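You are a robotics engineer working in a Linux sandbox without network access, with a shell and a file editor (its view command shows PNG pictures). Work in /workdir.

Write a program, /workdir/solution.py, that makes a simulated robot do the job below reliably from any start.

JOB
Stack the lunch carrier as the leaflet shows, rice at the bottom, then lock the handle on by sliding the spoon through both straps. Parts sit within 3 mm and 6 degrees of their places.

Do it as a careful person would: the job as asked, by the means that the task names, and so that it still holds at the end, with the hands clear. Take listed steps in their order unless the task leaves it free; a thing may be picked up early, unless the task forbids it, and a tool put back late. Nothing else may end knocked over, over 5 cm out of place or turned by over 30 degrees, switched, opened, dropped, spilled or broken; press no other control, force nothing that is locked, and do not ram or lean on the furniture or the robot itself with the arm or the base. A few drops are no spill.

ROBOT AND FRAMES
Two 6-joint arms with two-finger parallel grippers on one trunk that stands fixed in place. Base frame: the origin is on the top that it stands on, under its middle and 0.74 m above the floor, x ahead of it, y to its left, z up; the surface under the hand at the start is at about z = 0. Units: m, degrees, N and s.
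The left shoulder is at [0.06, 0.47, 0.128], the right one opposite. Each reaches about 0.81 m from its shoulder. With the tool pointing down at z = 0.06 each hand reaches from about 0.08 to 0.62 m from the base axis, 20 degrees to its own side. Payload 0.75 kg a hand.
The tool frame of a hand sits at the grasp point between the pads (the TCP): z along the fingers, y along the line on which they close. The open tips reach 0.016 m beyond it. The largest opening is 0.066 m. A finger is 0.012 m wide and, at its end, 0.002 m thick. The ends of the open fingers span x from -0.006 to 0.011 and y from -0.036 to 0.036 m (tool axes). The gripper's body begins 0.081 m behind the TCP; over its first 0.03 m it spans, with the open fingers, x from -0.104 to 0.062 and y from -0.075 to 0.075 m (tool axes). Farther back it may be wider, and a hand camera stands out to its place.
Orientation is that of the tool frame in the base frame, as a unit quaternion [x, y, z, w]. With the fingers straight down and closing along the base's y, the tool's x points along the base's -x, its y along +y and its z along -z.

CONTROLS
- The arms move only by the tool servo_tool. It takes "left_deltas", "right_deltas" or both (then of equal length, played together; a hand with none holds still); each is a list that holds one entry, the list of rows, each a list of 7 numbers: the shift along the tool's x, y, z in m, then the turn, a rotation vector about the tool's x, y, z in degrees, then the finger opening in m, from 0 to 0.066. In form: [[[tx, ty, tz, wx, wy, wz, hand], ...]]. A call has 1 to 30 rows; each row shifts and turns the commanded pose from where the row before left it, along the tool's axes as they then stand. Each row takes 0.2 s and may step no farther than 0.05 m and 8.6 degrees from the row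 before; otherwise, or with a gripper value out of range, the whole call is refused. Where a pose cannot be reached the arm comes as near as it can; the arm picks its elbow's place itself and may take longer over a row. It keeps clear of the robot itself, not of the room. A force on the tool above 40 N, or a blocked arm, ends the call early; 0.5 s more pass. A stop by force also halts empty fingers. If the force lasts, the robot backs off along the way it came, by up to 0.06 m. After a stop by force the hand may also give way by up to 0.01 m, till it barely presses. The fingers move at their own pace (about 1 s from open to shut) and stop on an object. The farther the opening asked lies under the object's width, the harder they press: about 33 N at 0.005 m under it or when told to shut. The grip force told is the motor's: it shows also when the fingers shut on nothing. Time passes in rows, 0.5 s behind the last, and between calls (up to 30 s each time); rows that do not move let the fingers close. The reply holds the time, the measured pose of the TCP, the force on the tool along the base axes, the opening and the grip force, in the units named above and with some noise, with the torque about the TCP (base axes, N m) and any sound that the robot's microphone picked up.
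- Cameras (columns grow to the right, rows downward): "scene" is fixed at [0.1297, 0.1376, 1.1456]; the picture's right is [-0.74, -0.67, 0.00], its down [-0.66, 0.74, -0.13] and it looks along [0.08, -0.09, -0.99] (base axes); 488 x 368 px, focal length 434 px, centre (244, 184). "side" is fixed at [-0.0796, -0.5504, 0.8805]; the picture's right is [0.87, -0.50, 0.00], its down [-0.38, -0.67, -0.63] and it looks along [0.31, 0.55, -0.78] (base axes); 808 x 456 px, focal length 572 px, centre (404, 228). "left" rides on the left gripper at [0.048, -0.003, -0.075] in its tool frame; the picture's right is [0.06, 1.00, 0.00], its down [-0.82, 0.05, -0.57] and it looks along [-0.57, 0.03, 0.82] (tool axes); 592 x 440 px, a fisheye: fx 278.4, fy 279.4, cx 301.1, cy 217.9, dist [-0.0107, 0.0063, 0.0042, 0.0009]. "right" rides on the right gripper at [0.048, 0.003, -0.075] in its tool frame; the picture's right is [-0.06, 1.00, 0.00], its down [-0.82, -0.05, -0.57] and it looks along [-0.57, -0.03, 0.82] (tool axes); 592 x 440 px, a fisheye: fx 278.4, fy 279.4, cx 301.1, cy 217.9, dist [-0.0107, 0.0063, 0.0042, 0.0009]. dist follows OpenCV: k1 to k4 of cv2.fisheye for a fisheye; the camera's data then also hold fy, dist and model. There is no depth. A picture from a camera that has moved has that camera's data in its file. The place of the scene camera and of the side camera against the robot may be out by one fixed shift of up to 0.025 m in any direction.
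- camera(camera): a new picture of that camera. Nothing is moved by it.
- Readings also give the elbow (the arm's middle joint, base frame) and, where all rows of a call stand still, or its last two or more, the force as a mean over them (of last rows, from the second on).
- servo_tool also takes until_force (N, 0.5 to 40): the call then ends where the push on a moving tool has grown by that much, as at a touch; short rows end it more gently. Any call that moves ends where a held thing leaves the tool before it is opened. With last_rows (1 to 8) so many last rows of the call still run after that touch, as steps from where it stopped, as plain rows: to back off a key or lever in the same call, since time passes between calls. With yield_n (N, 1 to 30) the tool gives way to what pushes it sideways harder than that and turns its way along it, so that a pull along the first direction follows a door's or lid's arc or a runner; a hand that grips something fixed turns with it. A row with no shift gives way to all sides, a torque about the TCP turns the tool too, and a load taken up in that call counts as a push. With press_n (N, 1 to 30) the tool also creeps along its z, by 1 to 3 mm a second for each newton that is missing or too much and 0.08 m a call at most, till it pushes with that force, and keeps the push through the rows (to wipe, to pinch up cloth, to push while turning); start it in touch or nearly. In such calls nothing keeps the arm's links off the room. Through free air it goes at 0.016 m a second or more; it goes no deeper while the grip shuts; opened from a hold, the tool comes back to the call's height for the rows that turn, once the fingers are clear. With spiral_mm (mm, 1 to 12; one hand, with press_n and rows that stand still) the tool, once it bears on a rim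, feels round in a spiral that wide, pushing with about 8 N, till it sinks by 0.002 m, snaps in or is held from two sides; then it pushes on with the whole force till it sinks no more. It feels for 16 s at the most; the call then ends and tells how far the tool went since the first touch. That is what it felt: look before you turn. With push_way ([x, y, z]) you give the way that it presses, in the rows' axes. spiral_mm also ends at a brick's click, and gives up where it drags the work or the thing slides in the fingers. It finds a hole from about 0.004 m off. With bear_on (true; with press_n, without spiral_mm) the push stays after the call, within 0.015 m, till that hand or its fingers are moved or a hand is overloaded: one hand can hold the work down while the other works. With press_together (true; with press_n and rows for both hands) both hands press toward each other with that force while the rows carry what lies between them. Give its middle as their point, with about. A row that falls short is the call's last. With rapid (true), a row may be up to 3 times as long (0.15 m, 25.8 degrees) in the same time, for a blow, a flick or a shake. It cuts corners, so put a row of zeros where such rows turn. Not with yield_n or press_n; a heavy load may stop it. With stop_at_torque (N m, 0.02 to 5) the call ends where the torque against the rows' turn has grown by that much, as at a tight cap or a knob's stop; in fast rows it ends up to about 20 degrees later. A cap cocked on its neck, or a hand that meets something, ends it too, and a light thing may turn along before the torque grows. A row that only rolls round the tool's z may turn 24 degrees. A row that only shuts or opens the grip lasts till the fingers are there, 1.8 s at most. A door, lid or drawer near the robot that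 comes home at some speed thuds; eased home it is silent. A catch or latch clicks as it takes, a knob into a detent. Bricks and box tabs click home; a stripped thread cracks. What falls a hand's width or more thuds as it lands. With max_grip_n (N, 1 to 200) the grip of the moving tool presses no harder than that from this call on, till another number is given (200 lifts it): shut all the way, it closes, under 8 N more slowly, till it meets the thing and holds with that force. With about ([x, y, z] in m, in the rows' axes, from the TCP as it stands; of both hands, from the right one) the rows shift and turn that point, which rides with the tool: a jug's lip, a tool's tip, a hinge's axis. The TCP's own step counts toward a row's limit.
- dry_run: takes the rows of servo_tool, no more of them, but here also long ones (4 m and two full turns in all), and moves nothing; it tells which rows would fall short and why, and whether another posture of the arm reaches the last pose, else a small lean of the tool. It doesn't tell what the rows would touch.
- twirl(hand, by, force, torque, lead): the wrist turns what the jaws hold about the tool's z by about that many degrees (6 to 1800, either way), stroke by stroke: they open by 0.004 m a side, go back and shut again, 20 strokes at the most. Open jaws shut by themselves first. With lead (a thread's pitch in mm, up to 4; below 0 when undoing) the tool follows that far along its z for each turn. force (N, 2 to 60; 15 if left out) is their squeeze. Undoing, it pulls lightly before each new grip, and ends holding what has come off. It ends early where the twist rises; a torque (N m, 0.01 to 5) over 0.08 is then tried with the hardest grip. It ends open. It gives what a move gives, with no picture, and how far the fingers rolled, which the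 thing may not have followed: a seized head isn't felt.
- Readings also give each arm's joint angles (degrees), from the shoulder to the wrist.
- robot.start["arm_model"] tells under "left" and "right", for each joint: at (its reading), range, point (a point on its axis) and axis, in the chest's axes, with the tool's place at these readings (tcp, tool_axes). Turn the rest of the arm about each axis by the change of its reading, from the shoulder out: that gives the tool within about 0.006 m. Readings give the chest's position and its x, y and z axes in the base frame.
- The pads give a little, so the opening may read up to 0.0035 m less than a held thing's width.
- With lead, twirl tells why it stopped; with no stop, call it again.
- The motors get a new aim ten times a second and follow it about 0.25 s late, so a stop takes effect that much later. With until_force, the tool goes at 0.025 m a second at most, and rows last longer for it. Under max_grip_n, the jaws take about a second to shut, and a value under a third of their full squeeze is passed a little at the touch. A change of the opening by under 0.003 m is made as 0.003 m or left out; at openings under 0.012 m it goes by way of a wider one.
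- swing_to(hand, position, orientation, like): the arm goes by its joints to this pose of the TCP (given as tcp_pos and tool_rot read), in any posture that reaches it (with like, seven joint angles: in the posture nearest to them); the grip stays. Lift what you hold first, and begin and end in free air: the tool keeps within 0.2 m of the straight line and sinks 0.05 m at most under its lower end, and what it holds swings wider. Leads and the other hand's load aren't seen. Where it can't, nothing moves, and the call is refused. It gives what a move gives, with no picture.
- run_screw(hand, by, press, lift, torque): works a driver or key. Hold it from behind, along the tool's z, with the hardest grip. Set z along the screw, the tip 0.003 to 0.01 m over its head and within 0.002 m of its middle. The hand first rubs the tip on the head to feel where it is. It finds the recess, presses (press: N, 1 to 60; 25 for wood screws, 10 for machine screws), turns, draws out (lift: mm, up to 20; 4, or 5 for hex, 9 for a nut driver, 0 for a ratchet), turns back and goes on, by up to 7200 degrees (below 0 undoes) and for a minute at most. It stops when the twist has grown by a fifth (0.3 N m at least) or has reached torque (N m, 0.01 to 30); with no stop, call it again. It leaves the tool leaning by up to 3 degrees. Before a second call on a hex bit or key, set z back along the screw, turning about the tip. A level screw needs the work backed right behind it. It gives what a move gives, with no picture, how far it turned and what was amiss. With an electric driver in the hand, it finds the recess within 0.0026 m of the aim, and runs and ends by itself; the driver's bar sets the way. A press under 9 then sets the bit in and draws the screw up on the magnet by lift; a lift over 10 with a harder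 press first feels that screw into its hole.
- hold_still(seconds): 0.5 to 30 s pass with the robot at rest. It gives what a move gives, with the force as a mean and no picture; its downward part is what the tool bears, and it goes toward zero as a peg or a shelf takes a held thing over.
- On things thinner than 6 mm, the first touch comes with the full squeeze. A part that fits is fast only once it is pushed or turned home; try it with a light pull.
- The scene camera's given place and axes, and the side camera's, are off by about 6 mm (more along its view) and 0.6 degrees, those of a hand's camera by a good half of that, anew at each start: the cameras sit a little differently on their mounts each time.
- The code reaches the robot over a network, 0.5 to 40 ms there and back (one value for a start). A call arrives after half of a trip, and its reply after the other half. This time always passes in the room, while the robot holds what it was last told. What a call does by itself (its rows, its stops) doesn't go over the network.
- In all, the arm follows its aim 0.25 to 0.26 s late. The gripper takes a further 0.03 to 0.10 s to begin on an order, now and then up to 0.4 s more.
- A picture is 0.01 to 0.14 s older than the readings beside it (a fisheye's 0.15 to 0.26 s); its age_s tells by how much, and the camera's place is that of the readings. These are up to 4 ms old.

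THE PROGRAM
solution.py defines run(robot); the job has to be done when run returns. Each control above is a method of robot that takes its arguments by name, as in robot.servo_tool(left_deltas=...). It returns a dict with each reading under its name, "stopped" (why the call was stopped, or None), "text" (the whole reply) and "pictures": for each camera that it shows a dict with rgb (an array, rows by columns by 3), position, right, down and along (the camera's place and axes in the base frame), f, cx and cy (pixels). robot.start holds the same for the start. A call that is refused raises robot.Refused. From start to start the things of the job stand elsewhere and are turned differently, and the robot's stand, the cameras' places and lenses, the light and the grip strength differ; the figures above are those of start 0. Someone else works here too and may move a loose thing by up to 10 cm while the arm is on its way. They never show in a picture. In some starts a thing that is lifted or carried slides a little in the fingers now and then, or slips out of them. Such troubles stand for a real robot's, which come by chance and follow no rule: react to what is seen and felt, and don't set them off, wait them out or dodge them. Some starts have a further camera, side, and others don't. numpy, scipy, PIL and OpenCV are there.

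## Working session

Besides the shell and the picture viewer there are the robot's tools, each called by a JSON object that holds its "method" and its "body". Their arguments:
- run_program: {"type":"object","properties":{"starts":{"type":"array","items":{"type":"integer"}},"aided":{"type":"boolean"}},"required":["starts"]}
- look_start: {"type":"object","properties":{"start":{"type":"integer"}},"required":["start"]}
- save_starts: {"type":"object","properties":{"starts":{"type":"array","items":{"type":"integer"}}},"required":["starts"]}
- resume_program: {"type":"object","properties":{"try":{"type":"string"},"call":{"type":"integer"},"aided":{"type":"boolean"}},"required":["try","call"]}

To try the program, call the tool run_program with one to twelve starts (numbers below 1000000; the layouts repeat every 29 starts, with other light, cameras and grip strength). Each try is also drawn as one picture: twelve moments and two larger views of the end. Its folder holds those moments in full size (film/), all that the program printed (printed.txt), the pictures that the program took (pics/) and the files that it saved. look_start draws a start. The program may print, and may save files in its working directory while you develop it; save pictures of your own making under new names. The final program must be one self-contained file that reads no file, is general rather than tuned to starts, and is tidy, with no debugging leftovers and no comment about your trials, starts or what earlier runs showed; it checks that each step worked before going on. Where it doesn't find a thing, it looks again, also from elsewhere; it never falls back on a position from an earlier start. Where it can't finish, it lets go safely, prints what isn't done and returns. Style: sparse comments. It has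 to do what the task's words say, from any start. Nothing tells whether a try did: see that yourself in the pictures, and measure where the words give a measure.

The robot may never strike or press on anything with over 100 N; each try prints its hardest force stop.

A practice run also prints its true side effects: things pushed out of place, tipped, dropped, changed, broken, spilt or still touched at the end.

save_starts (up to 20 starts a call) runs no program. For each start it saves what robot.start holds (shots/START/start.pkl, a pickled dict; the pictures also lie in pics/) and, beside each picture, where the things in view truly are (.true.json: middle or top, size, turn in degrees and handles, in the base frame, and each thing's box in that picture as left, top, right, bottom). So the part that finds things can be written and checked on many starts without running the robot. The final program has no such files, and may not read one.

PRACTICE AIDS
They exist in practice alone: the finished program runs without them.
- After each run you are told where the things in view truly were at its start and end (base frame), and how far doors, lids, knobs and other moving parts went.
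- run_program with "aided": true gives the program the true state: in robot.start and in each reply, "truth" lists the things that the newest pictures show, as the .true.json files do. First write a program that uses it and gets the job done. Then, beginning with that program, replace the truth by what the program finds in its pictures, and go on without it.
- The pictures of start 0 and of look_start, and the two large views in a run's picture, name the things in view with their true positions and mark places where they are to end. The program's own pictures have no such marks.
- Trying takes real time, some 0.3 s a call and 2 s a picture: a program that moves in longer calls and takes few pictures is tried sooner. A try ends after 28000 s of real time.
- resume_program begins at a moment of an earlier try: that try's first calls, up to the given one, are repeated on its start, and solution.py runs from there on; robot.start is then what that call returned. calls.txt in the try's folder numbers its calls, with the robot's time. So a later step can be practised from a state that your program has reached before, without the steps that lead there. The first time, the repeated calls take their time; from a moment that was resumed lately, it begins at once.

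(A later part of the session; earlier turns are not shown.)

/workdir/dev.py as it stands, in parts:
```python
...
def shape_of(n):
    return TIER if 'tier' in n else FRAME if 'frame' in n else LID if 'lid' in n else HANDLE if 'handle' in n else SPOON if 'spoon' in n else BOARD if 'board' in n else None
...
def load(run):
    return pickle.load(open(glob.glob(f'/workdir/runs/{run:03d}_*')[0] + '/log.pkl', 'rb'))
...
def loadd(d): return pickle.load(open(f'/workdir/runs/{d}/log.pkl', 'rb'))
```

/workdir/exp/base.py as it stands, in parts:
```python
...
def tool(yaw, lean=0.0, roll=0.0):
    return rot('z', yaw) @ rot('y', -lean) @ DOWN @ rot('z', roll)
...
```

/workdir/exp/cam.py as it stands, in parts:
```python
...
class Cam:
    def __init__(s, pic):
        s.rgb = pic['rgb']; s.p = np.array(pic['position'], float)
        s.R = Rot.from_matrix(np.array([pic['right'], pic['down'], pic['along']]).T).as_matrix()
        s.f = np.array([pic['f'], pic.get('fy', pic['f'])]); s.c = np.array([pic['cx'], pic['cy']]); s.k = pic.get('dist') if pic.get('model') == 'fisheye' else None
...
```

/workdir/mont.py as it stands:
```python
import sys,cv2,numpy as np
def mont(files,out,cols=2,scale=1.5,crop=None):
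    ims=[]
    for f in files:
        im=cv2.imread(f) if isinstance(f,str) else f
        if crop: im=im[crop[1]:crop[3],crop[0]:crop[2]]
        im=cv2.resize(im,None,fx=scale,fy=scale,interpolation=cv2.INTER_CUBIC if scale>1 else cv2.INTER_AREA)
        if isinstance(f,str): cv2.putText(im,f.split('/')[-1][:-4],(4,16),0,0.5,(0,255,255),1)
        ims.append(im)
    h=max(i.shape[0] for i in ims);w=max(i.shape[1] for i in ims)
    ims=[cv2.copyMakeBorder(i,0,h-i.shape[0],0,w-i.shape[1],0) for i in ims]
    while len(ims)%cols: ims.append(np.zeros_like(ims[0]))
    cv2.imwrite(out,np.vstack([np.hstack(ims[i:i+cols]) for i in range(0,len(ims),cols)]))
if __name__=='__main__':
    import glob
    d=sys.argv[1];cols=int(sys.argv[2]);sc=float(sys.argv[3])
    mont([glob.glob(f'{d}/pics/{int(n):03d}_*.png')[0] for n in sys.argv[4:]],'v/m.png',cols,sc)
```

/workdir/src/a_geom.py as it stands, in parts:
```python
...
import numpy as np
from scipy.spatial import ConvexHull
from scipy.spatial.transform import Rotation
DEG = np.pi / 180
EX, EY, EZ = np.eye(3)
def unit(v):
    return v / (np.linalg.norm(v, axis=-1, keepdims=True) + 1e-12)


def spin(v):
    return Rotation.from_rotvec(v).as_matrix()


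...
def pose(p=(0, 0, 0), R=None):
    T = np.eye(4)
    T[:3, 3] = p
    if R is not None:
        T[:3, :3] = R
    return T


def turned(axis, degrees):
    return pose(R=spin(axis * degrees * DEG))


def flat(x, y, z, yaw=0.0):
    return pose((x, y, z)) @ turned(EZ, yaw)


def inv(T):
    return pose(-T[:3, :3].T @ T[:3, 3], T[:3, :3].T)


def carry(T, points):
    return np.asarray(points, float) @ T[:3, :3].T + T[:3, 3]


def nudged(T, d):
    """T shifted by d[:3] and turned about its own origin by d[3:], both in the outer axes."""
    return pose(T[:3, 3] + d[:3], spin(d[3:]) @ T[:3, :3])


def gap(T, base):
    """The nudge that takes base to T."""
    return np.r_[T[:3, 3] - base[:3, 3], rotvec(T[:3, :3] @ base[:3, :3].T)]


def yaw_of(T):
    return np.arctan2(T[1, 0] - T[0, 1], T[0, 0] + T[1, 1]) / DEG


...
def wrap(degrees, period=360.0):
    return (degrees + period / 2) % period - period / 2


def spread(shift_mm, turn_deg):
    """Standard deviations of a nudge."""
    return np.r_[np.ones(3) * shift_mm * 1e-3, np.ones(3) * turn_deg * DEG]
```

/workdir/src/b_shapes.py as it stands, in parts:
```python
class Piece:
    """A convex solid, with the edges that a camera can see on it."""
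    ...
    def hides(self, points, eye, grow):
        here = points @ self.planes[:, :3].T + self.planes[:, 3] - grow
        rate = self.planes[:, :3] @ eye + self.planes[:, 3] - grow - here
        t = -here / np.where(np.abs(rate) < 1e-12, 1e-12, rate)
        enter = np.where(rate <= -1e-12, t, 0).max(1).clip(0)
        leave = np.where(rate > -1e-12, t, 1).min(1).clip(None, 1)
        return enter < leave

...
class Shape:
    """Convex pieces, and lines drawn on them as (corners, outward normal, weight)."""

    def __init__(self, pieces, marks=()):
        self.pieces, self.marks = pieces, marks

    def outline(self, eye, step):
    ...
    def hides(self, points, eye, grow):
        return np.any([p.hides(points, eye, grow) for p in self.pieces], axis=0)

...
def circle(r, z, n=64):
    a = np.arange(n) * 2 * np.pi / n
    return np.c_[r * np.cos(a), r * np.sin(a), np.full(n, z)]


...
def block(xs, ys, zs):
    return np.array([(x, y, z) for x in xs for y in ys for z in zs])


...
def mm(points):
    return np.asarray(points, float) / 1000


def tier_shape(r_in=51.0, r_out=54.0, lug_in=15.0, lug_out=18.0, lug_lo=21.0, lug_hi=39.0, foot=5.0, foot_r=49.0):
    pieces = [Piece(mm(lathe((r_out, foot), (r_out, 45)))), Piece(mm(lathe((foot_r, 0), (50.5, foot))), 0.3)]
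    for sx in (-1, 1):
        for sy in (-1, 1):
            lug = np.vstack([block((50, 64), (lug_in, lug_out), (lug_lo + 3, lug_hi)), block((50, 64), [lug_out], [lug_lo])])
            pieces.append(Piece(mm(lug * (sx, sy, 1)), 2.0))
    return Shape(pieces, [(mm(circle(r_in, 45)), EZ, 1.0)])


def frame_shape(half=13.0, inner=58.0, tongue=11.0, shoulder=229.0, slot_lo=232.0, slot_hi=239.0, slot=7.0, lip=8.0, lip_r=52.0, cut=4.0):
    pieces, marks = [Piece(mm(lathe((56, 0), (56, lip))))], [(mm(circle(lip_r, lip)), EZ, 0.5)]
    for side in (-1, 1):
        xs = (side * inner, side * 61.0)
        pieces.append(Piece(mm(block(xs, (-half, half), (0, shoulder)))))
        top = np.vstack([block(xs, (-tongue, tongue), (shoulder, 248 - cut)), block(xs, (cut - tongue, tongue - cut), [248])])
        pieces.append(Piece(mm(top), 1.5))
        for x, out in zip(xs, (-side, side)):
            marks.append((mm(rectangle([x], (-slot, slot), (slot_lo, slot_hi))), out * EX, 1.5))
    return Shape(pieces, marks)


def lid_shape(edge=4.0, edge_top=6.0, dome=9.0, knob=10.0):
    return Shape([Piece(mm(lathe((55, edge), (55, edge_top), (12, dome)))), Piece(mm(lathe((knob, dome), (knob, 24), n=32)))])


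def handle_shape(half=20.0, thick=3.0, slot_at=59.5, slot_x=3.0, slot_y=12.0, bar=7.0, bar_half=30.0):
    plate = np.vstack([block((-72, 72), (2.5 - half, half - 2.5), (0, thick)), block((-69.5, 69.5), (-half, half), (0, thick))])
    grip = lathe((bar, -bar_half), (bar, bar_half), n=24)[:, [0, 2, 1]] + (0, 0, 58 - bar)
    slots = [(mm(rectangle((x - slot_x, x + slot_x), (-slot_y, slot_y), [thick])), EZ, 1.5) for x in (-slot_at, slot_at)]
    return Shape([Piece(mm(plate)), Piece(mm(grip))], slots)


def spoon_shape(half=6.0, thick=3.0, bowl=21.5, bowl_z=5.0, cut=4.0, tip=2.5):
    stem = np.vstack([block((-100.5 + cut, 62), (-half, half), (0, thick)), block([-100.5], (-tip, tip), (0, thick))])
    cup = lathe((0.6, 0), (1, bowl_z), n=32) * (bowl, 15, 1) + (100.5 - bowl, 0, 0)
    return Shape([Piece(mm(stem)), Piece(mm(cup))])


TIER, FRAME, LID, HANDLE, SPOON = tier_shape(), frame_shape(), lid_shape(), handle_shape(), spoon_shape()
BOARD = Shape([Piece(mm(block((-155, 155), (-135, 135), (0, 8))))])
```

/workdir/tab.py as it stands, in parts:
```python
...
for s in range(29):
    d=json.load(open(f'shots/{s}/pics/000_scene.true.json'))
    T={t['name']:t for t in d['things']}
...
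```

View /workdir/v/m.png

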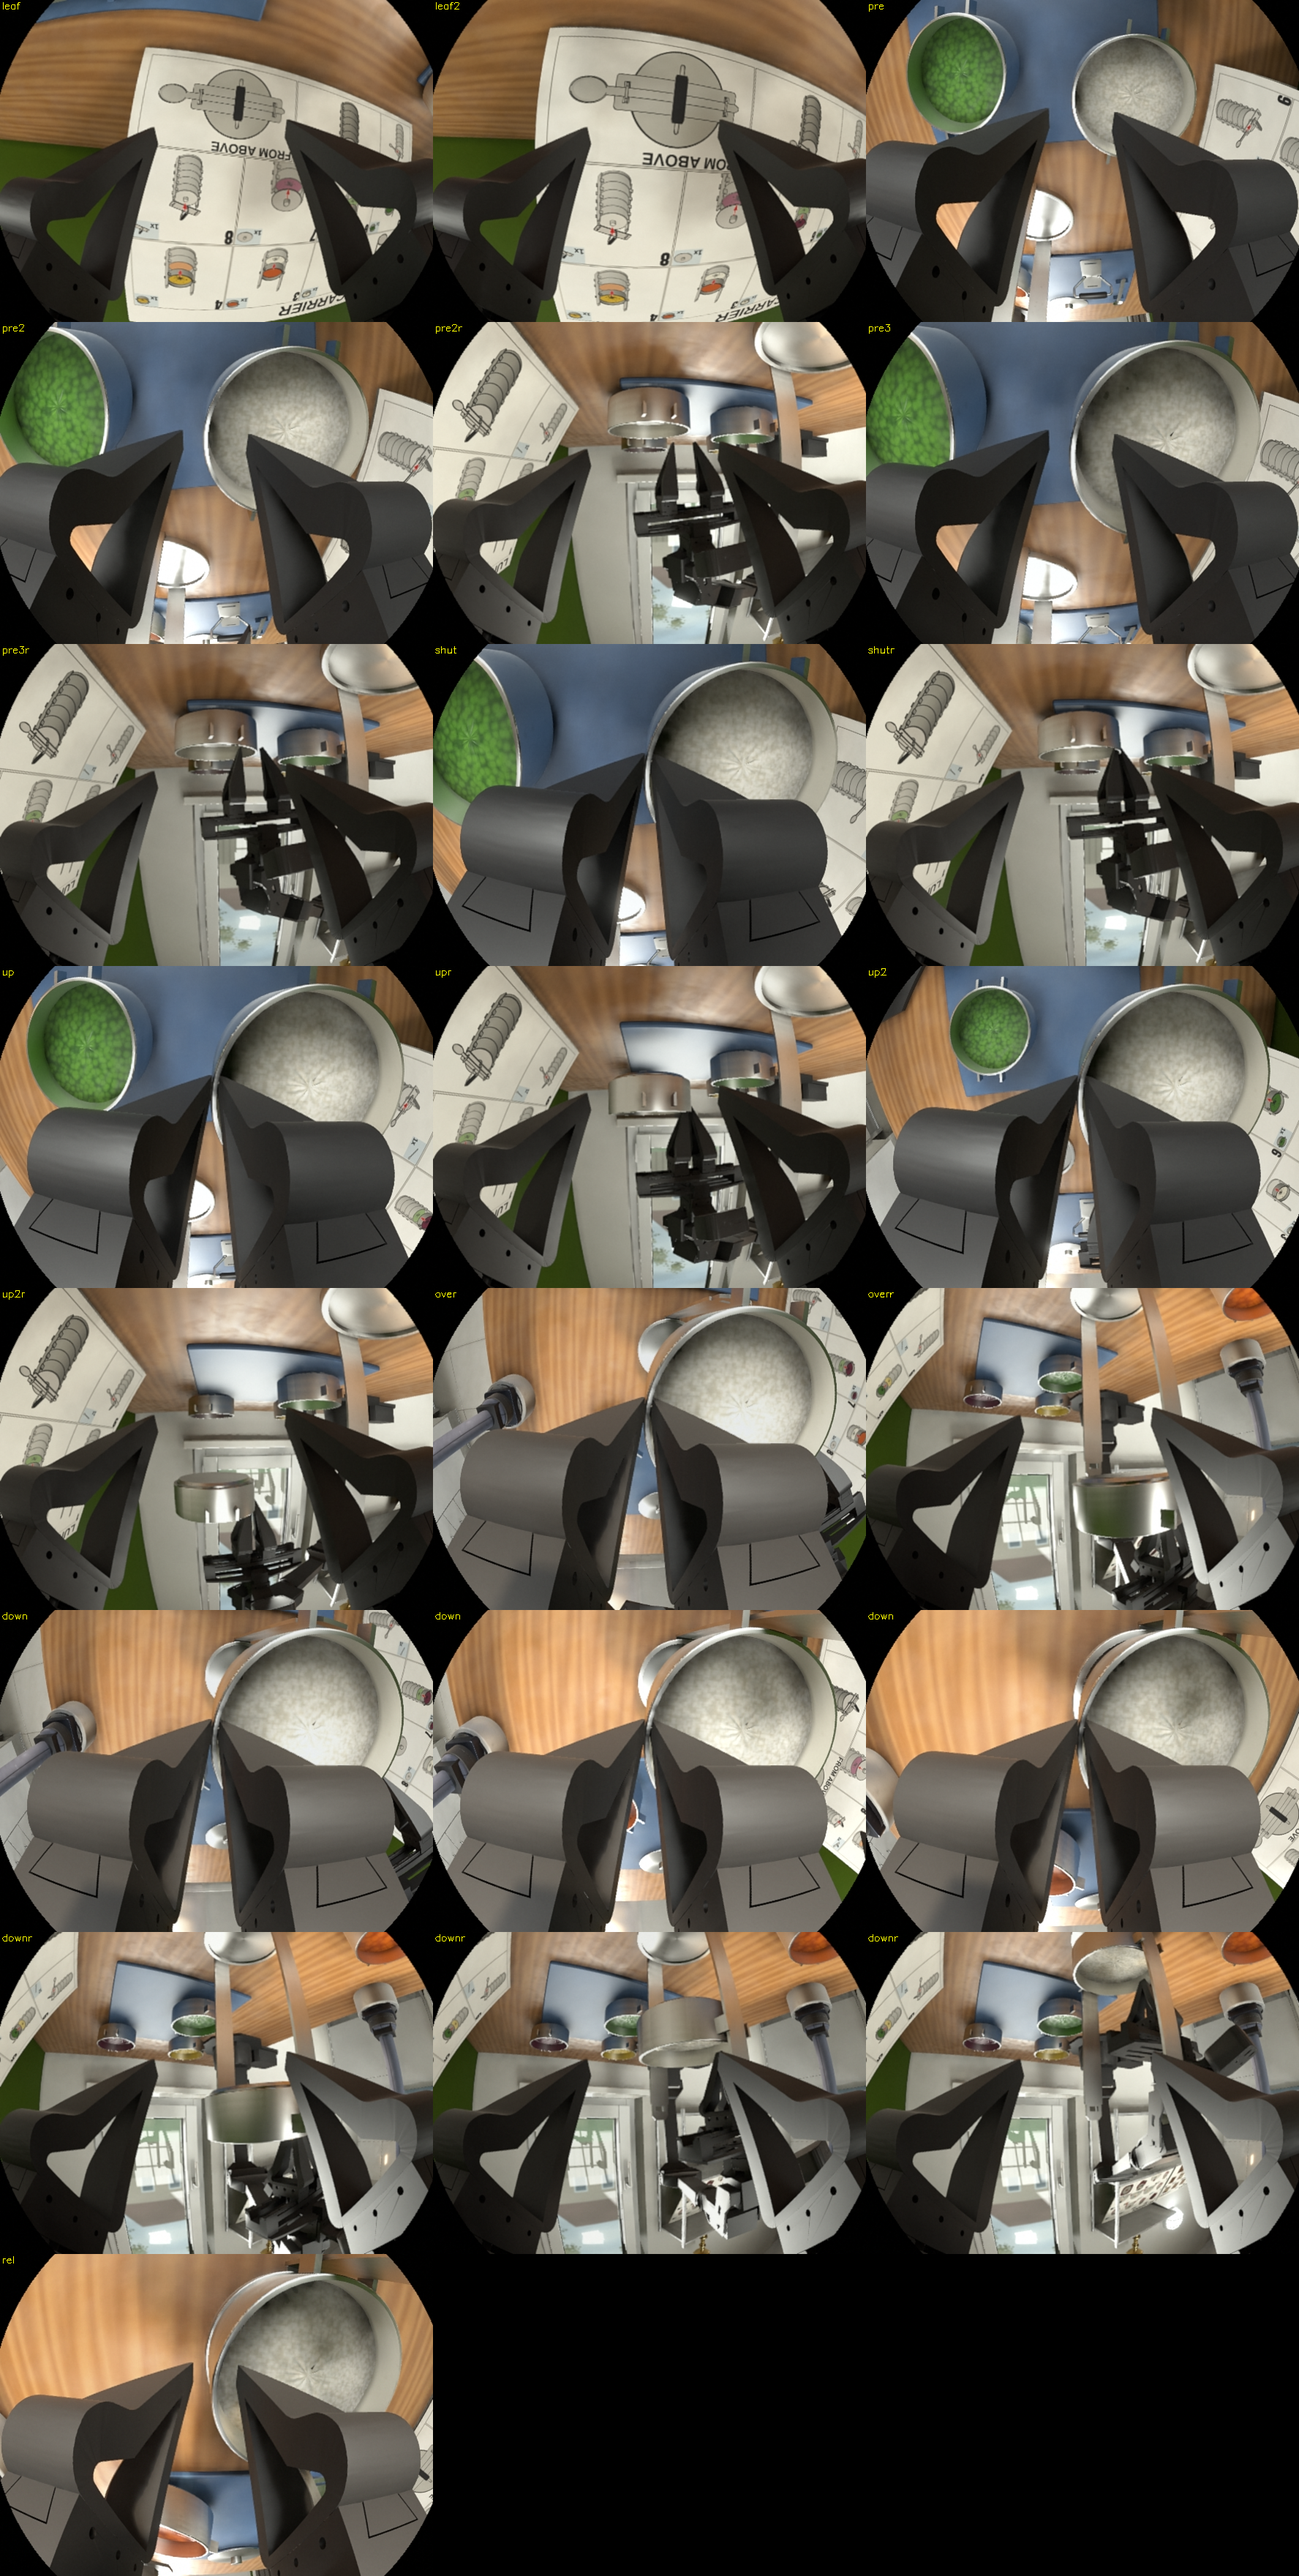

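```bash
cd /workdir; python - <<'E'
import re
s=open('src/a_geom.py').read()
s=s.replace("from scipy.spatial import ConvexHull","from scipy.linalg import block_diag, eigh\nfrom scipy.optimize import linear_sum_assignment\nfrom scipy.spatial import ConvexHull")
s=s.replace('''def yaw_of(T):''','''def lever(arm):
    """Turns a nudge about one point into the same nudge about a point that lies arm away."""
    L = np.eye(6)
    L[:3, 3:] = np.cross(arm, np.eye(3))
    return L


def yaw_of(T):''')
s=s.replace('''def spread(''','''def heading(degrees):
    return np.array([np.cos(degrees * DEG), np.sin(degrees * DEG), 0.0])


def bearing(v):
    return np.arctan2(v[1], v[0]) / DEG


def spread(''')
open('src/a_geom.py','w').write(s)
s=open('src/b_shapes.py').read()
s=s.replace('''    def __init__(self, pieces, marks=()):
        self.pieces, self.marks = pieces, marks
''','''    def __init__(self, pieces, marks=(), level=0.0, period=180):
        self.pieces, self.marks = pieces, marks
        self.level, self.period = level, period
        self.points = np.vstack([p.points for p in pieces])
        self.middle = (self.points.min(0) + self.points.max(0)) / 2
        self.radius = np.linalg.norm(self.points - self.middle, axis=1).max()
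''')
s=s.replace("[(mm(circle(r_in, 45)), EZ, 1.0)])","[(mm(circle(r_in, 45)), EZ, 1.0)], level=0.045)")
s=s.replace("    return Shape(pieces, marks)\n","    return Shape(pieces, marks, level=0.008)\n")
s=s.replace("(knob, 24), n=32)))])","(knob, 24), n=32)))], level=0.006, period=0)")
s=s.replace("Piece(mm(grip))], slots)","Piece(mm(grip))], slots, level=0.003)").replace("bar_half=30.0","bar_half=27.5")
s=s.replace("Piece(mm(cup))])","Piece(mm(cup))], level=0.003, period=360)")
s=s.replace('''TIER, FRAME''','''def finger_shape(opening, tip_a=-0.9, tip_b=8.8, tip_y=0.2, tip_t=1.6, tip_z=15.0, front_x=20.1, front_y=22.9, back_x=-26.4, back_y=7.5):
    wedge = np.vstack([block((tip_a, tip_b), (tip_y, tip_t), [tip_z]), [(18.8, 7.1, -38.4), (front_x, front_y, -38), (back_x, back_y, -54), (-20, 24, -54)]])
    root = np.vstack([block([26.5], (6.7, 25.6), [-44.5]), block([29], (6.7, 25.6), [-56]), block((-27, 23), (7, 25.6), (-50, -76))])
    return Shape([Piece(mm(part * (1, side, 1)) + side * EY * opening / 2, weight)
                  for side in (-1, 1) for part, weight in ((wedge, 1.0), (root, 0.0))])


TIER, FRAME''')
s=s.replace("(0, 8))))])","(0, 8))))], level=0.008)")
open('src/b_shapes.py','w').write(s)
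E
cat > src/c_vision.py <<'E'


def edge_maps(image, clear):
    """For each of 12 directions, how plainly an edge of that direction runs through each pixel."""
    gx, gy = (cv2.Sobel(image, cv2.CV_32F, *d, scale=0.125) for d in ((1, 0), (0, 1)))
    xx, xy, yy = (cv2.GaussianBlur((a * b).sum(2), (0, 0), 0.5) for a, b in ((gx, gx), (gx, gy), (gy, gy)))
    maps = []
    for a in np.arange(12) * np.pi / 12:
        across = xx * float(np.cos(a) ** 2) + xy * float(np.sin(2 * a)) + yy * float(np.sin(a) ** 2)
        maps.append(across / (across + 6 * (xx + yy - across) + 120) * clear)
    return np.array(maps, np.float32)


def widened(maps, reach):
    disc = cv2.getStructuringElement(cv2.MORPH_ELLIPSE, (2 * reach + 1,) * 2)
    return np.array([cv2.GaussianBlur(cv2.dilate(m, disc), (0, 0), 0.6 * reach) for m in maps])


def direction_bins(way):
    return np.rint(np.arctan2(way[..., 0], -way[..., 1]) * 12 / np.pi).astype(int) % 12


class View:
    """One fisheye picture with its pose T, the pixels that are clear and the things that stand in its way."""

    def __init__(self, picture):
        axes = np.array([picture['right'], picture['down'], picture['along']]).T
        self.T = pose(picture['position'], Rotation.from_matrix(axes).as_matrix())
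        self.f = np.array([picture['f'], picture['fy']], float)
        self.c = np.array([picture['cx'], picture['cy']], float) - 0.5
        self.k = [*np.array(picture['dist'], float)[::-1], 1.0]
        self.image = cv2.GaussianBlur(np.asarray(picture['rgb'], np.float32)[..., :3], (0, 0), 0.6)
        h, w = self.image.shape[:2]
        self.clear = np.zeros((h, w), np.uint8)
        self.clear[2:-2, 2:-2] = 1
        y, x = np.ogrid[:h, :w]
        self.clear[np.hypot(x - self.c[0], y - self.c[1]) > 1.03 * self.f[0]] = 0
        self.screens, self.balls = [], np.zeros((0, 4))
        self.maps = {}

    def lens(self, X):
        """Pixels of points in the camera's axes."""
        r = np.hypot(X[..., 0], X[..., 1]) + 1e-12
        t = np.minimum(np.arctan2(r, X[..., 2]), 1.5)
        return X[..., :2] * (t * np.polyval(self.k, t * t) / r)[..., None] * self.f + self.c

    def pixels(self, points):
        return self.lens(carry(inv(self.T), points))

    def index(self, uv):
        h, w = self.clear.shape
        return np.rint(uv[..., 1]).clip(0, h - 1).astype(int), np.rint(uv[..., 0]).clip(0, w - 1).astype(int)

    def sample(self, uv):
        uv = uv.astype(np.float32)
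        return cv2.remap(self.image, uv[..., 0], uv[..., 1], cv2.INTER_LINEAR, borderMode=cv2.BORDER_REPLICATE)

    def silhouette(self, shape, T, grow):
        mask = np.zeros_like(self.clear)
        for piece in shape.pieces:
            points = np.linspace(piece.ends[:, 0], piece.ends[:, 1], 8).reshape(-1, 3)
            X = carry(inv(self.T) @ T, points)
            X = X[X[:, 2] > 0]
            if len(X) > 2:
                cv2.fillConvexPoly(mask, cv2.convexHull(np.rint(self.lens(X)).astype(np.int32)), 1)
        return cv2.dilate(mask, np.ones((2 * grow + 1,) * 2, np.uint8)) > 0

    def shows(self, points):
        eye = self.T[:3, 3]
        free = self.clear[self.index(self.pixels(points))] > 0
        free &= ~behind(points, eye, self.balls)
        for shape, T in self.screens:
            near = free & behind(points, eye, np.r_[carry(T, shape.middle), shape.radius][None])
            if near.any():
                free[near] = ~shape.hides(carry(inv(T), points[near]), carry(inv(T), eye), -3e-4)
        return free

    def outline(self, shape, T, step=4.0):
        """The shape's unhidden edge points, about step pixels apart, in its own frame."""
        points, tangents, weights = shape.outline(carry(inv(T), self.T[:3, 3]), step / self.f[0])
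        keep = self.shows(carry(T, points))
        return points[keep], tangents[keep], weights[keep]

    def scores(self, outline, poses, reach):
        """The mean edge response within reach pixels of an outline, for many poses at once."""
        if not self.maps:
            self.maps[0] = edge_maps(self.image, self.clear)
        if reach not in self.maps:
            self.maps[reach] = widened(self.maps[0], reach)
        points, tangents, weights = outline
        seen = inv(self.T) @ poses
        X = points @ seen[:, :3, :3].transpose(0, 2, 1) + seen[:, None, :3, 3]
        uv = self.lens(X)
        way = self.lens(X + 1e-3 * tangents @ seen[:, :3, :3].transpose(0, 2, 1)) - uv
        return self.maps[reach][(direction_bins(way), *self.index(uv))] @ weights / (weights.sum() + 1e-9)

    def motion(self, outline, T):
        """An outline's pixels, its directions there, and how fast a nudge of T moves it across itself."""
        points, tangents, _ = outline
        arm, R = points @ T[:3, :3].T, self.T[:3, :3]
        X = (arm + T[:3, 3] - self.T[:3, 3]) @ R
        uv = self.lens(X)
        slope = np.stack([self.lens(X + 1e-5 * row) - uv for row in R], -1) / 1e-5
        way = unit(np.einsum('nij,nj->ni', slope, tangents @ T[:3, :3].T))
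        push = np.einsum('ni,nij->nj', way[:, ::-1] * (1, -1), slope)
        return uv, way, np.c_[push, np.cross(arm, push)]

    def match(self, uv, way, width):
        """How far across each outline point the nearest edge lies, and how far to trust that."""
        s = np.arange(-np.ceil(2.5 * width + 2), np.ceil(2.5 * width + 2) + 0.1, 0.5)
        line = uv[:, None] + (way[:, ::-1] * (1, -1))[:, None] * s[:, None]
        before, middle, after = (self.sample(line + way[:, None] * k) for k in (-1.3, 0, 1.3))
        profile = (before + middle + after) / 3
        edge = np.linalg.norm(profile[:, 2:] - profile[:, :-2], axis=2)
        skew = np.linalg.norm(after - before, axis=2)[:, 2:-2] / 2.6
        a, b, c = edge[:, :-2], edge[:, 1:-1], edge[:, 2:]
        peak = (b > a) & (b >= c)
        at = s[2:-2] + 0.25 * (a - c) / np.minimum(a + c - 2 * b, -1e-6) * peak
        vote = b * b / (b * b + 6 * skew * skew + 120) * peak * np.exp(-0.5 * (at / width) ** 2)
        best = vote.argmax(1)[:, None]
        return np.take_along_axis(at, best, 1)[:, 0], vote.max(1) ** 2 / (vote.sum(1) + 1e-6)


def behind(points, eye, balls):
    """Which points have one of the balls (x, y, z, radius) between them and the eye."""
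    rays, centres = points - eye, balls[:, :3] - eye
    length = (rays * rays).sum(1)[:, None]
    along = rays @ centres.T
    t = (along / length).clip(0, 1)
    return ((centres * centres).sum(1) - 2 * t * along + t * t * length < balls[:, 3] ** 2).any(1)


class Fit:
    """A pose drawn onto a picture's edges, with its information and the share of its outline that was found."""

    def __init__(self, view, shape, T, prior, stiffness, widths, outline=None):
        self.information, self.share, self.extent = np.zeros((6, 6)), 0.0, 0.0
        outline = outline or view.outline(shape, T)
        if len(outline[0]) >= 8:
            for width in widths:
                uv, way, J = view.motion(outline, T)
                offset, trust = view.match(uv, way, width)
                weight = outline[2] * trust / (1.5 * width) ** 2
                self.information = J.T @ (J * weight[:, None])
                pull = J.T @ (weight * offset) - stiffness @ gap(T, prior)
                T = nudged(T, np.linalg.solve(self.information + stiffness, pull))
            self.extent = outline[2].sum()
            self.share = outline[2] @ trust / self.extent
            self.centre = carry(T, np.average(outline[0], 0, outline[2]))
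        self.T, self.shift = T, gap(T, prior)
        self.surprise = self.shift @ stiffness @ self.shift
        self.value = self.share - 0.003 * self.surprise


def scatter(T, steps):
    poses = np.tile(T, (len(steps), 1, 1))
    poses[:, :3, :3] = spin(steps[:, 3:]) @ T[:3, :3]
    poses[:, :3, 3] += steps[:, :3]
    return poses


def locate(view, shape, guess, covariance):
    """The best fit among the poses that a guess and its covariance allow."""
    rng = np.random.default_rng(0)
    stiffness = np.linalg.inv(covariance)
    outline = view.outline(shape, guess)
    if len(outline[0]) < 8:
        return Fit(view, shape, guess, guess, stiffness, (), outline)
    J = view.motion(outline, guess)[2]
    squares, basis = eigh(J.T @ J / len(J), stiffness)
    travel = np.sqrt(squares.clip(1e-6))
    starts = [guess]
    if travel.max() > 1.2:
        pick = rng.permutation(len(J))[:130]
        coarse = tuple(part[pick] for part in outline)
        reaches = (4, 2, 2, 1) if travel.max() > 5 else (2, 1)
        count = int(np.clip(20 * np.prod(np.maximum(1, 3 * travel / reaches[0])), 100, 4000))
        steps = rng.normal(size=(count, 6)) * 1.2 * (travel > 0.5)
        for reach in reaches:
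            value = view.scores(coarse, scatter(guess, steps @ basis.T), reach) - 0.003 * (steps ** 2).sum(1)
            best, rest = [], steps[np.argsort(-value)]
            while len(rest) and len(best) < 14:
                best.append(rest[0])
                rest = rest[np.linalg.norm((rest - rest[0]) * travel, axis=1) > reach]
            jitter = rng.normal(size=(len(best), 40, 6)) * np.minimum(0.6, 0.5 * reach / travel)
            jitter[:, 0] = 0
            steps = (np.array(best)[:, None] + jitter).reshape(-1, 6)
        starts += [nudged(guess, basis @ b) for b in best[:5]]
    fit = max((Fit(view, shape, T, guess, stiffness, (1.5, 1.5, 1.2, 1, 1, 0.8), outline) for T in starts), key=lambda f: f.value)
    return Fit(view, shape, fit.T, guess, stiffness, (1, 0.8, 0.8, 0.8))


def sweep(view, shape, rest, hidden, count):
    """Likely poses of a shape that lies flat at height rest, anywhere on the table outside the hidden pixels."""
    cell, pad = 0.002, 110
    xs, ys = np.arange(0.02, 0.64, cell), np.arange(-0.56, 0.72, cell)
    grid = np.stack([*np.meshgrid(xs, ys), np.full((len(ys), len(xs)), rest + shape.level)], -1)
    rays = grid - view.T[:3, 3]
    uv = view.pixels(grid)
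    clear = ((view.clear > 0) & ~hidden)[view.index(uv)] & (unit(rays)[..., 2] < -0.5)
    if not clear.any():
        return []
    rows, columns = (np.flatnonzero(clear.any(axis)) for axis in (1, 0))
    window = np.s_[rows[0]:rows[-1] + 1, columns[0]:columns[-1] + 1]
    grid, clear = grid[window], clear[window].astype(np.float32)
    maps = np.pad(widened(edge_maps(view.sample(uv[window]), clear), 1), ((0, 0), (pad, pad), (pad, pad)))
    (h, w), clear = clear.shape, np.pad(clear, pad)

    points, tangents, weights = shape.outline(EZ * 10, 2e-4)
    level = (np.abs(points[:, 2] - shape.level) < 0.004) & (np.abs(tangents[:, 2]) < 0.5)
    round_ = shape in (TIER, FRAME, LID)
    if round_:
        level &= np.hypot(points[:, 0], points[:, 1]) < 0.0565
    pick = np.flatnonzero(level)[np.searchsorted(np.cumsum(weights[level]), (np.arange(90) + 0.5) / 90 * weights[level].sum())]
    best, best_yaw = np.zeros((h, w), np.float32), np.zeros((h, w))
    for yaw in [0] if round_ else np.arange(0, shape.period, 0.2 / shape.radius):
        R = turned(EZ, yaw)
        total, seen = np.zeros((2, h, w), np.float32)
        for (j, i), k in zip(np.rint(carry(R, points[pick])[:, :2] / cell).astype(int) + pad, direction_bins(carry(R, tangents[pick]))):
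            total += maps[k, i:i + h, j:j + w]
            seen += clear[i:i + h, j:j + w]
        total /= np.maximum(seen, 0.75 * len(pick))
        best_yaw[total > best] = yaw
        best = np.maximum(best, total)

    found = []
    for _ in range(count):
        i, j = np.unravel_index(best.argmax(), best.shape)
        if best[i, j] < 0.25:
            break
        T = flat(*grid[i, j, :2], rest, best_yaw[i, j])
        best[max(0, i - 8):i + 9, max(0, j - 8):j + 9] = 0
        found.append(T)
    return found


def best_turn(view, shape, T):
    """T, turned about its axis to where the lugs or straps are seen."""
    sticking_out = Shape([p for p in shape.pieces if np.hypot(*p.points[:, :2].T).max() > 0.058])
    body = Shape([p for p in shape.pieces if p not in sticking_out.pieces])
    eye, values = view.T[:3, 3], []
    poses = [T @ turned(EZ, yaw) for yaw in range(0, 180, 3)]
    for P in poses:
        outline = view.outline(sticking_out, P, 3.0)
        keep = ~body.hides(outline[0], carry(inv(P), eye), 0.001)
        outline = tuple(part[keep] for part in outline)
        values.append(view.scores(outline, P[None], 2)[0] * keep.sum() / (keep.sum() + 12) if keep.any() else 0)
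    return poses[int(np.argmax(values))]
E
cat > t8.py <<'E'
from t4 import *
# finder test on calibration pictures (reported camera poses)
import collections
run=sys.argv[1]; L=[l for l in loadd(run) if l['tag']=='cal'][::3]
stat=collections.defaultdict(list)
for n,l in enumerate(L):
    v=View(l['pic']); c=l['cam']; tool=pose(l['last'][c+'_tcp_pos'],Rotation.from_quat(l['last'][c+'_tool_rot']).as_matrix())
    res=pickle.load(open(f'v/{run}.pkl','rb'))[(run,c)]
    F=finger_shape(.066); fit=locate(v,F,tool,np.diag(np.r_[.004,.004,.005,.01,.01,.01]**2))
    v.clear[v.silhouette(F,fit.T,4)]=0
    r=[x for x in res if np.allclose(x['rep'],v.T)][0]
    dl=gap(inv(tool)@(tool@inv(fit.T)@v.T),inv(tool)@v.T)
    line=f'{c[0]} fing {fit.share:.2f} {(dl[:3]*1e3).round(1)} '
    for sh,rest,cnt in ((FRAME,0,3),(TIER,.008,6),(LID,.008,3),(HANDLE,.008,3),(SPOON,.015,3),(BOARD,0,2)):
        t0=time.time(); C=sweep(v,sh,rest,np.zeros(v.clear.shape,bool),cnt); out=[]
        for T in C:
            if sh in (FRAME,TIER): T=best_turn(v,sh,T)
            f=locate(v,sh,T,np.diag(np.r_[.003,.003,.006,.05,.05,.04]**2))
            W=r['true']@inv(v.T)@f.T; ok=None
            for t in l['reply']['truth']:
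                if shape_of(t['name']) is sh and np.hypot(*(W[:2,3]-t['centre'][:2]))<.015: ok=wrap(yaw_of(W)-t['yaw'],180) if sh is not LID else 0
            out.append((f.share,f.extent,ok)); stat[[k for k in ('FRAME','TIER','LID','HANDLE','SPOON','BOARD') if globals()[k] is sh][0]].append((f.share,f.extent,ok,time.time()-t0))
    print(line)
for k,S in stat.items():
    print(k,'t',round(np.max([s[3] for s in S]),1)); print('  true ',' '.join(f'{s[0]:.2f}/{s[1]:.0f}'+('' if abs(s[2])<5 else f'({s[2]:.0f})') for s in sorted([s for s in S if s[2] is not None],key=lambda s:-s[0])))
    print('  false',' '.join(f'{s[0]:.2f}/{s[1]:.0f}' for s in sorted([s for s in S if s[2] is None],key=lambda s:-s[0])[:14]))
E
export OMP_NUM_THREADS=1 OPENBLAS_NUM_THREADS=1; time (python t8.py 006_start11 > v/o11.txt & python t8.py 006_start12 > v/o12.txt; wait); cat v/o11.txt; tail -n 19 v/o12.txt
```

```text
l fing 0.49 [ 3.4  0.5 -9.6] 
l fing 0.47 [ 3.  -0.1 -9.4] 
l fing 0.45 [ 3.4  0.2 -9.6] 
l fing 0.62 [ 3.1 -0.4 -9.4] 
l fing 0.63 [ 2.9  0.3 -9.6] 
l fing 0.49 [ 2.9  0.1 -9.4] 
l fing 0.59 [ 2.4 -0.1 -9.2] 
l fing 0.64 [ 2.9  0.1 -9.3] 
l fing 0.51 [ 3.1  0.1 -9.4] 
r fing 0.59 [ 0.9 -1.4  1.4] 
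r fing 0.51 [ 0.9 -0.8  1.4] 
r fing 0.55 [ 1.2 -0.9  1.6] 
r fing 0.50 [ 1.2 -0.6  1.2] 
r fing 0.62 [ 0.9 -1.4  1.8] 
r fing 0.52 [ 1.2 -1.4  1.4] 
r fing 0.56 [ 1.1 -1.1  1.3] 
r fing 0.51 [ 1.1 -0.9  1.2] 
r fing 0.54 [ 1.1 -0.7  1.3] 
FRAME t 0.7
  true  0.55/191 0.52/134 0.51/164 0.49/149 0.49/335 0.48/399 0.47/222 0.46/224 0.34/233 0.31/187(-21)
  false 0.43/156 0.39/75 0.37/322 0.36/204 0.35/330 0.33/216 0.32/253 0.32/295 0.32/196 0.32/196 0.31/187 0.27/314 0.26/267 0.26/511
TIER t 1.0
  true  0.75/291 0.74/220 0.72/140 0.69/313 0.64/289 0.61/251 0.60/123 0.60/277 0.60/171 0.59/184 0.57/253 0.57/302(29) 0.54/194 0.53/215 0.52/207 0.51/178 0.51/142(53) 0.50/149(-87) 0.50/273 0.50/124 0.50/221 0.46/134 0.44/230 0.43/190 0.42/274 0.42/137 0.40/197 0.38/206 0.38/222(31) 0.38/110 0.36/179 0.36/296(35) 0.36/211 0.34/313(21) 0.34/218 0.31/285 0.30/237(-25) 0.29/210(28) 0.28/238(17) 0.26/223
  false 0.37/107 0.31/259 0.29/324 0.28/110 0.28/157 0.28/182 0.28/123 0.27/230 0.26/256 0.26/193 0.26/243 0.25/218 0.25/209 0.25/196
LID t 0.2
  true  0.86/45 0.79/62 0.68/102 0.65/110
  false 0.78/138 0.77/141 0.74/109 0.74/109 0.72/152 0.71/119 0.71/152 0.70/100 0.69/130 0.67/56 0.66/93 0.66/94 0.65/98 0.63/105
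HANDLE t 0.6
  true  0.74/112 0.63/191 0.59/165 0.57/164 0.51/231 0.50/219 0.48/109 0.45/121 0.42/201 0.42/146 0.40/134 0.38/163 0.31/232
  false 0.45/60 0.43/142 0.43/88 0.40/93 0.40/99 0.39/68 0.38/97 0.37/85 0.37/93 0.36/106 0.36/86 0.35/66 0.34/90 0.34/93
SPOON t 1.4
  true  0.51/102 0.48/106 0.47/96 0.43/104 0.41/121 0.40/130 0.40/123
  false 0.67/36 0.62/59 0.62/39 0.57/61 0.57/59 0.57/63 0.55/45 0.55/57 0.54/65 0.53/70 0.51/69 0.51/77 0.51/153 0.50/76
BOARD t 1.4
  true  0.72/109 0.68/107 0.67/124 0.64/126 0.58/148 0.55/135 0.55/220 0.55/223 0.51/207 0.46/142 0.42/149 0.40/120 0.38/177
  false 0.67/105 0.59/112 0.51/219 0.46/251 0.46/126 0.45/216 0.42/124 0.41/227 0.41/164 0.40/156 0.40/127 0.38/159 0.36/184 0.35/192
r fing 0.60 [ 4.2  2.1 -6.3] 
FRAME t 0.7
  true  0.46/341 0.46/274 0.31/301(-58) 0.24/385(83)
  false 0.44/138 0.41/212 0.41/109 0.40/120 0.40/328 0.38/273 0.38/202 0.36/301 0.34/210 0.34/274 0.33/230 0.32/237 0.31/208 0.30/568
TIER t 0.9
  true  0.84/247 0.79/179 0.77/100 0.74/182 0.72/215 0.70/163 0.69/227 0.69/134 0.69/198 0.68/109 0.68/163 0.64/233 0.63/92 0.63/300 0.62/137 0.60/178 0.59/239 0.55/111(-5) 0.54/141 0.53/108 0.50/215 0.49/161 0.47/273(-17) 0.47/380 0.46/164(-62) 0.46/207 0.45/235 0.44/137 0.44/221 0.43/214 0.41/236 0.39/257 0.38/223(6) 0.37/246(-31) 0.34/193 0.33/272(-42) 0.31/353 0.29/170(12) 0.26/305(-54) 0.24/211(16) 0.21/396(33)
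  false 0.57/132 0.39/168 0.36/144 0.34/162 0.34/130 0.31/218 0.31/140 0.28/185 0.27/97 0.26/262 0.25/324 0.25/128 0.25/216 0.24/163
LID t 0.2
  true  0.88/60 0.72/91 0.69/119 0.69/138
  false 0.83/36 0.82/50 0.80/104 0.79/38 0.78/107 0.77/79 0.76/103 0.76/90 0.73/95 0.73/137 0.69/95 0.61/61 0.60/65 0.58/103
HANDLE t 0.6
  true  0.82/128 0.74/169 0.67/190 0.63/177 0.62/265 0.62/148 0.61/210 0.50/147 0.48/134 0.46/152
  false 0.47/79 0.42/79 0.42/82 0.37/207 0.37/159 0.36/77 0.35/145 0.35/41 0.34/95 0.34/123 0.34/159 0.33/157 0.33/98 0.32/103
SPOON t 1.2
  true  0.66/114 0.50/106 0.50/119 0.49/109 0.47/131 0.46/112
  false 0.67/99 0.58/73 0.58/78 0.57/93 0.57/88 0.56/117 0.55/70 0.55/67 0.54/83 0.53/70 0.52/81 0.51/63 0.51/92 0.50/80
BOARD t 1.2
  true  0.75/135 0.70/103 0.67/164 0.64/135 0.60/115 0.51/129 0.47/155 0.36/155
  false 0.62/120 0.49/152 0.49/174 0.48/153 0.47/171 0.46/127 0.45/97 0.44/125 0.44/165 0.44/199 0.43/110 0.43/146 0.43/150 0.43/158
real	1m13.365s
user	2m21.965s
sys	0m1.703s
```

```bash
cd /workdir; cat > t9.py <<'E'
from dev import *
import os
ims=[];rows=[]
for n in range(29):
    best=None
    for f in sorted(glob.glob(f'shots/{n}/**/*.true.json',recursive=True)):
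        J=json.load(open(f)); T=J if isinstance(J,list) else J.get('things',J)
        for t in T:
            if 'leaflet' in t['name'] and ('side' in f or 'scene' in f):
                if best is None or 'side' in f: best=(f,t)
    f,t=best; rows.append([*t['centre'],*t['size'],t['yaw']])
    cam=json.load(open(f.replace('.true.json','.json'))); im=cv2.imread(f.replace('.true.json','.png'))
    T=flat(t['centre'][0],t['centre'][1],0,t['yaw'])
    if n==0: print(t, cam.keys())
    u,w=np.meshgrid(np.linspace(.21,-.21,230),np.linspace(1.1,-0.1,200))
    yaw=wrap(t['yaw'],90); a=heading(yaw); b=heading(yaw+90); c=np.array([*t['centre'][:2],0])
    P=c+u[...,None]*b+((w-.5)*.13-.03)[...,None]*a+(w*.265)[...,None]*EZ
    X=(P-cam['position'])@np.array([cam['right'],cam['down'],cam['along']]).T
    uv=(X[...,:2]/X[...,2:]*cam['f']+(cam['cx'],cam['cy'])).astype(np.float32)
    o=cv2.remap(im,uv[...,0],uv[...,1],cv2.INTER_CUBIC); h=cv2.cvtColor(o,cv2.COLOR_BGR2HSV).astype(float); h[...,1]*=1.8; o=cv2.cvtColor(h.clip(0,255).astype(np.uint8),cv2.COLOR_HSV2BGR)
    cv2.putText(o,str(n),(2,14),0,.5,(0,0,255),2); ims.append(o)
print(np.min(rows,0),np.max(rows,0))
mont(ims,'v/a.png',8,1)
l=[l for l in load(4) if l['tag']=='leaf2'][0]
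im=cv2.resize(l['pic']['rgb'][40:230,160:450,::-1],None,fx=4,fy=4,interpolation=cv2.INTER_CUBIC); cv2.imwrite('v/b.png',im)
E
python t9.py
```

```text
{'name': 'lunch carrier leaflet', 'centre': [0.641, 0.128, 0.133], 'size': [0.42, 0.193, 0.265], 'yaw': -91.0, 'tilt': 0, 'foot_top_z': [0.0, 0.265], 'box': [455, 0, 668, 230]} dict_keys(['position', 'right', 'down', 'along', 'f', 'cx', 'cy', 'age_s'])
[  0.58   -0.007   0.133   0.42    0.193   0.265 -94.   ] [  0.643   0.161   0.133   0.42    0.193   0.265 -84.   ]
```

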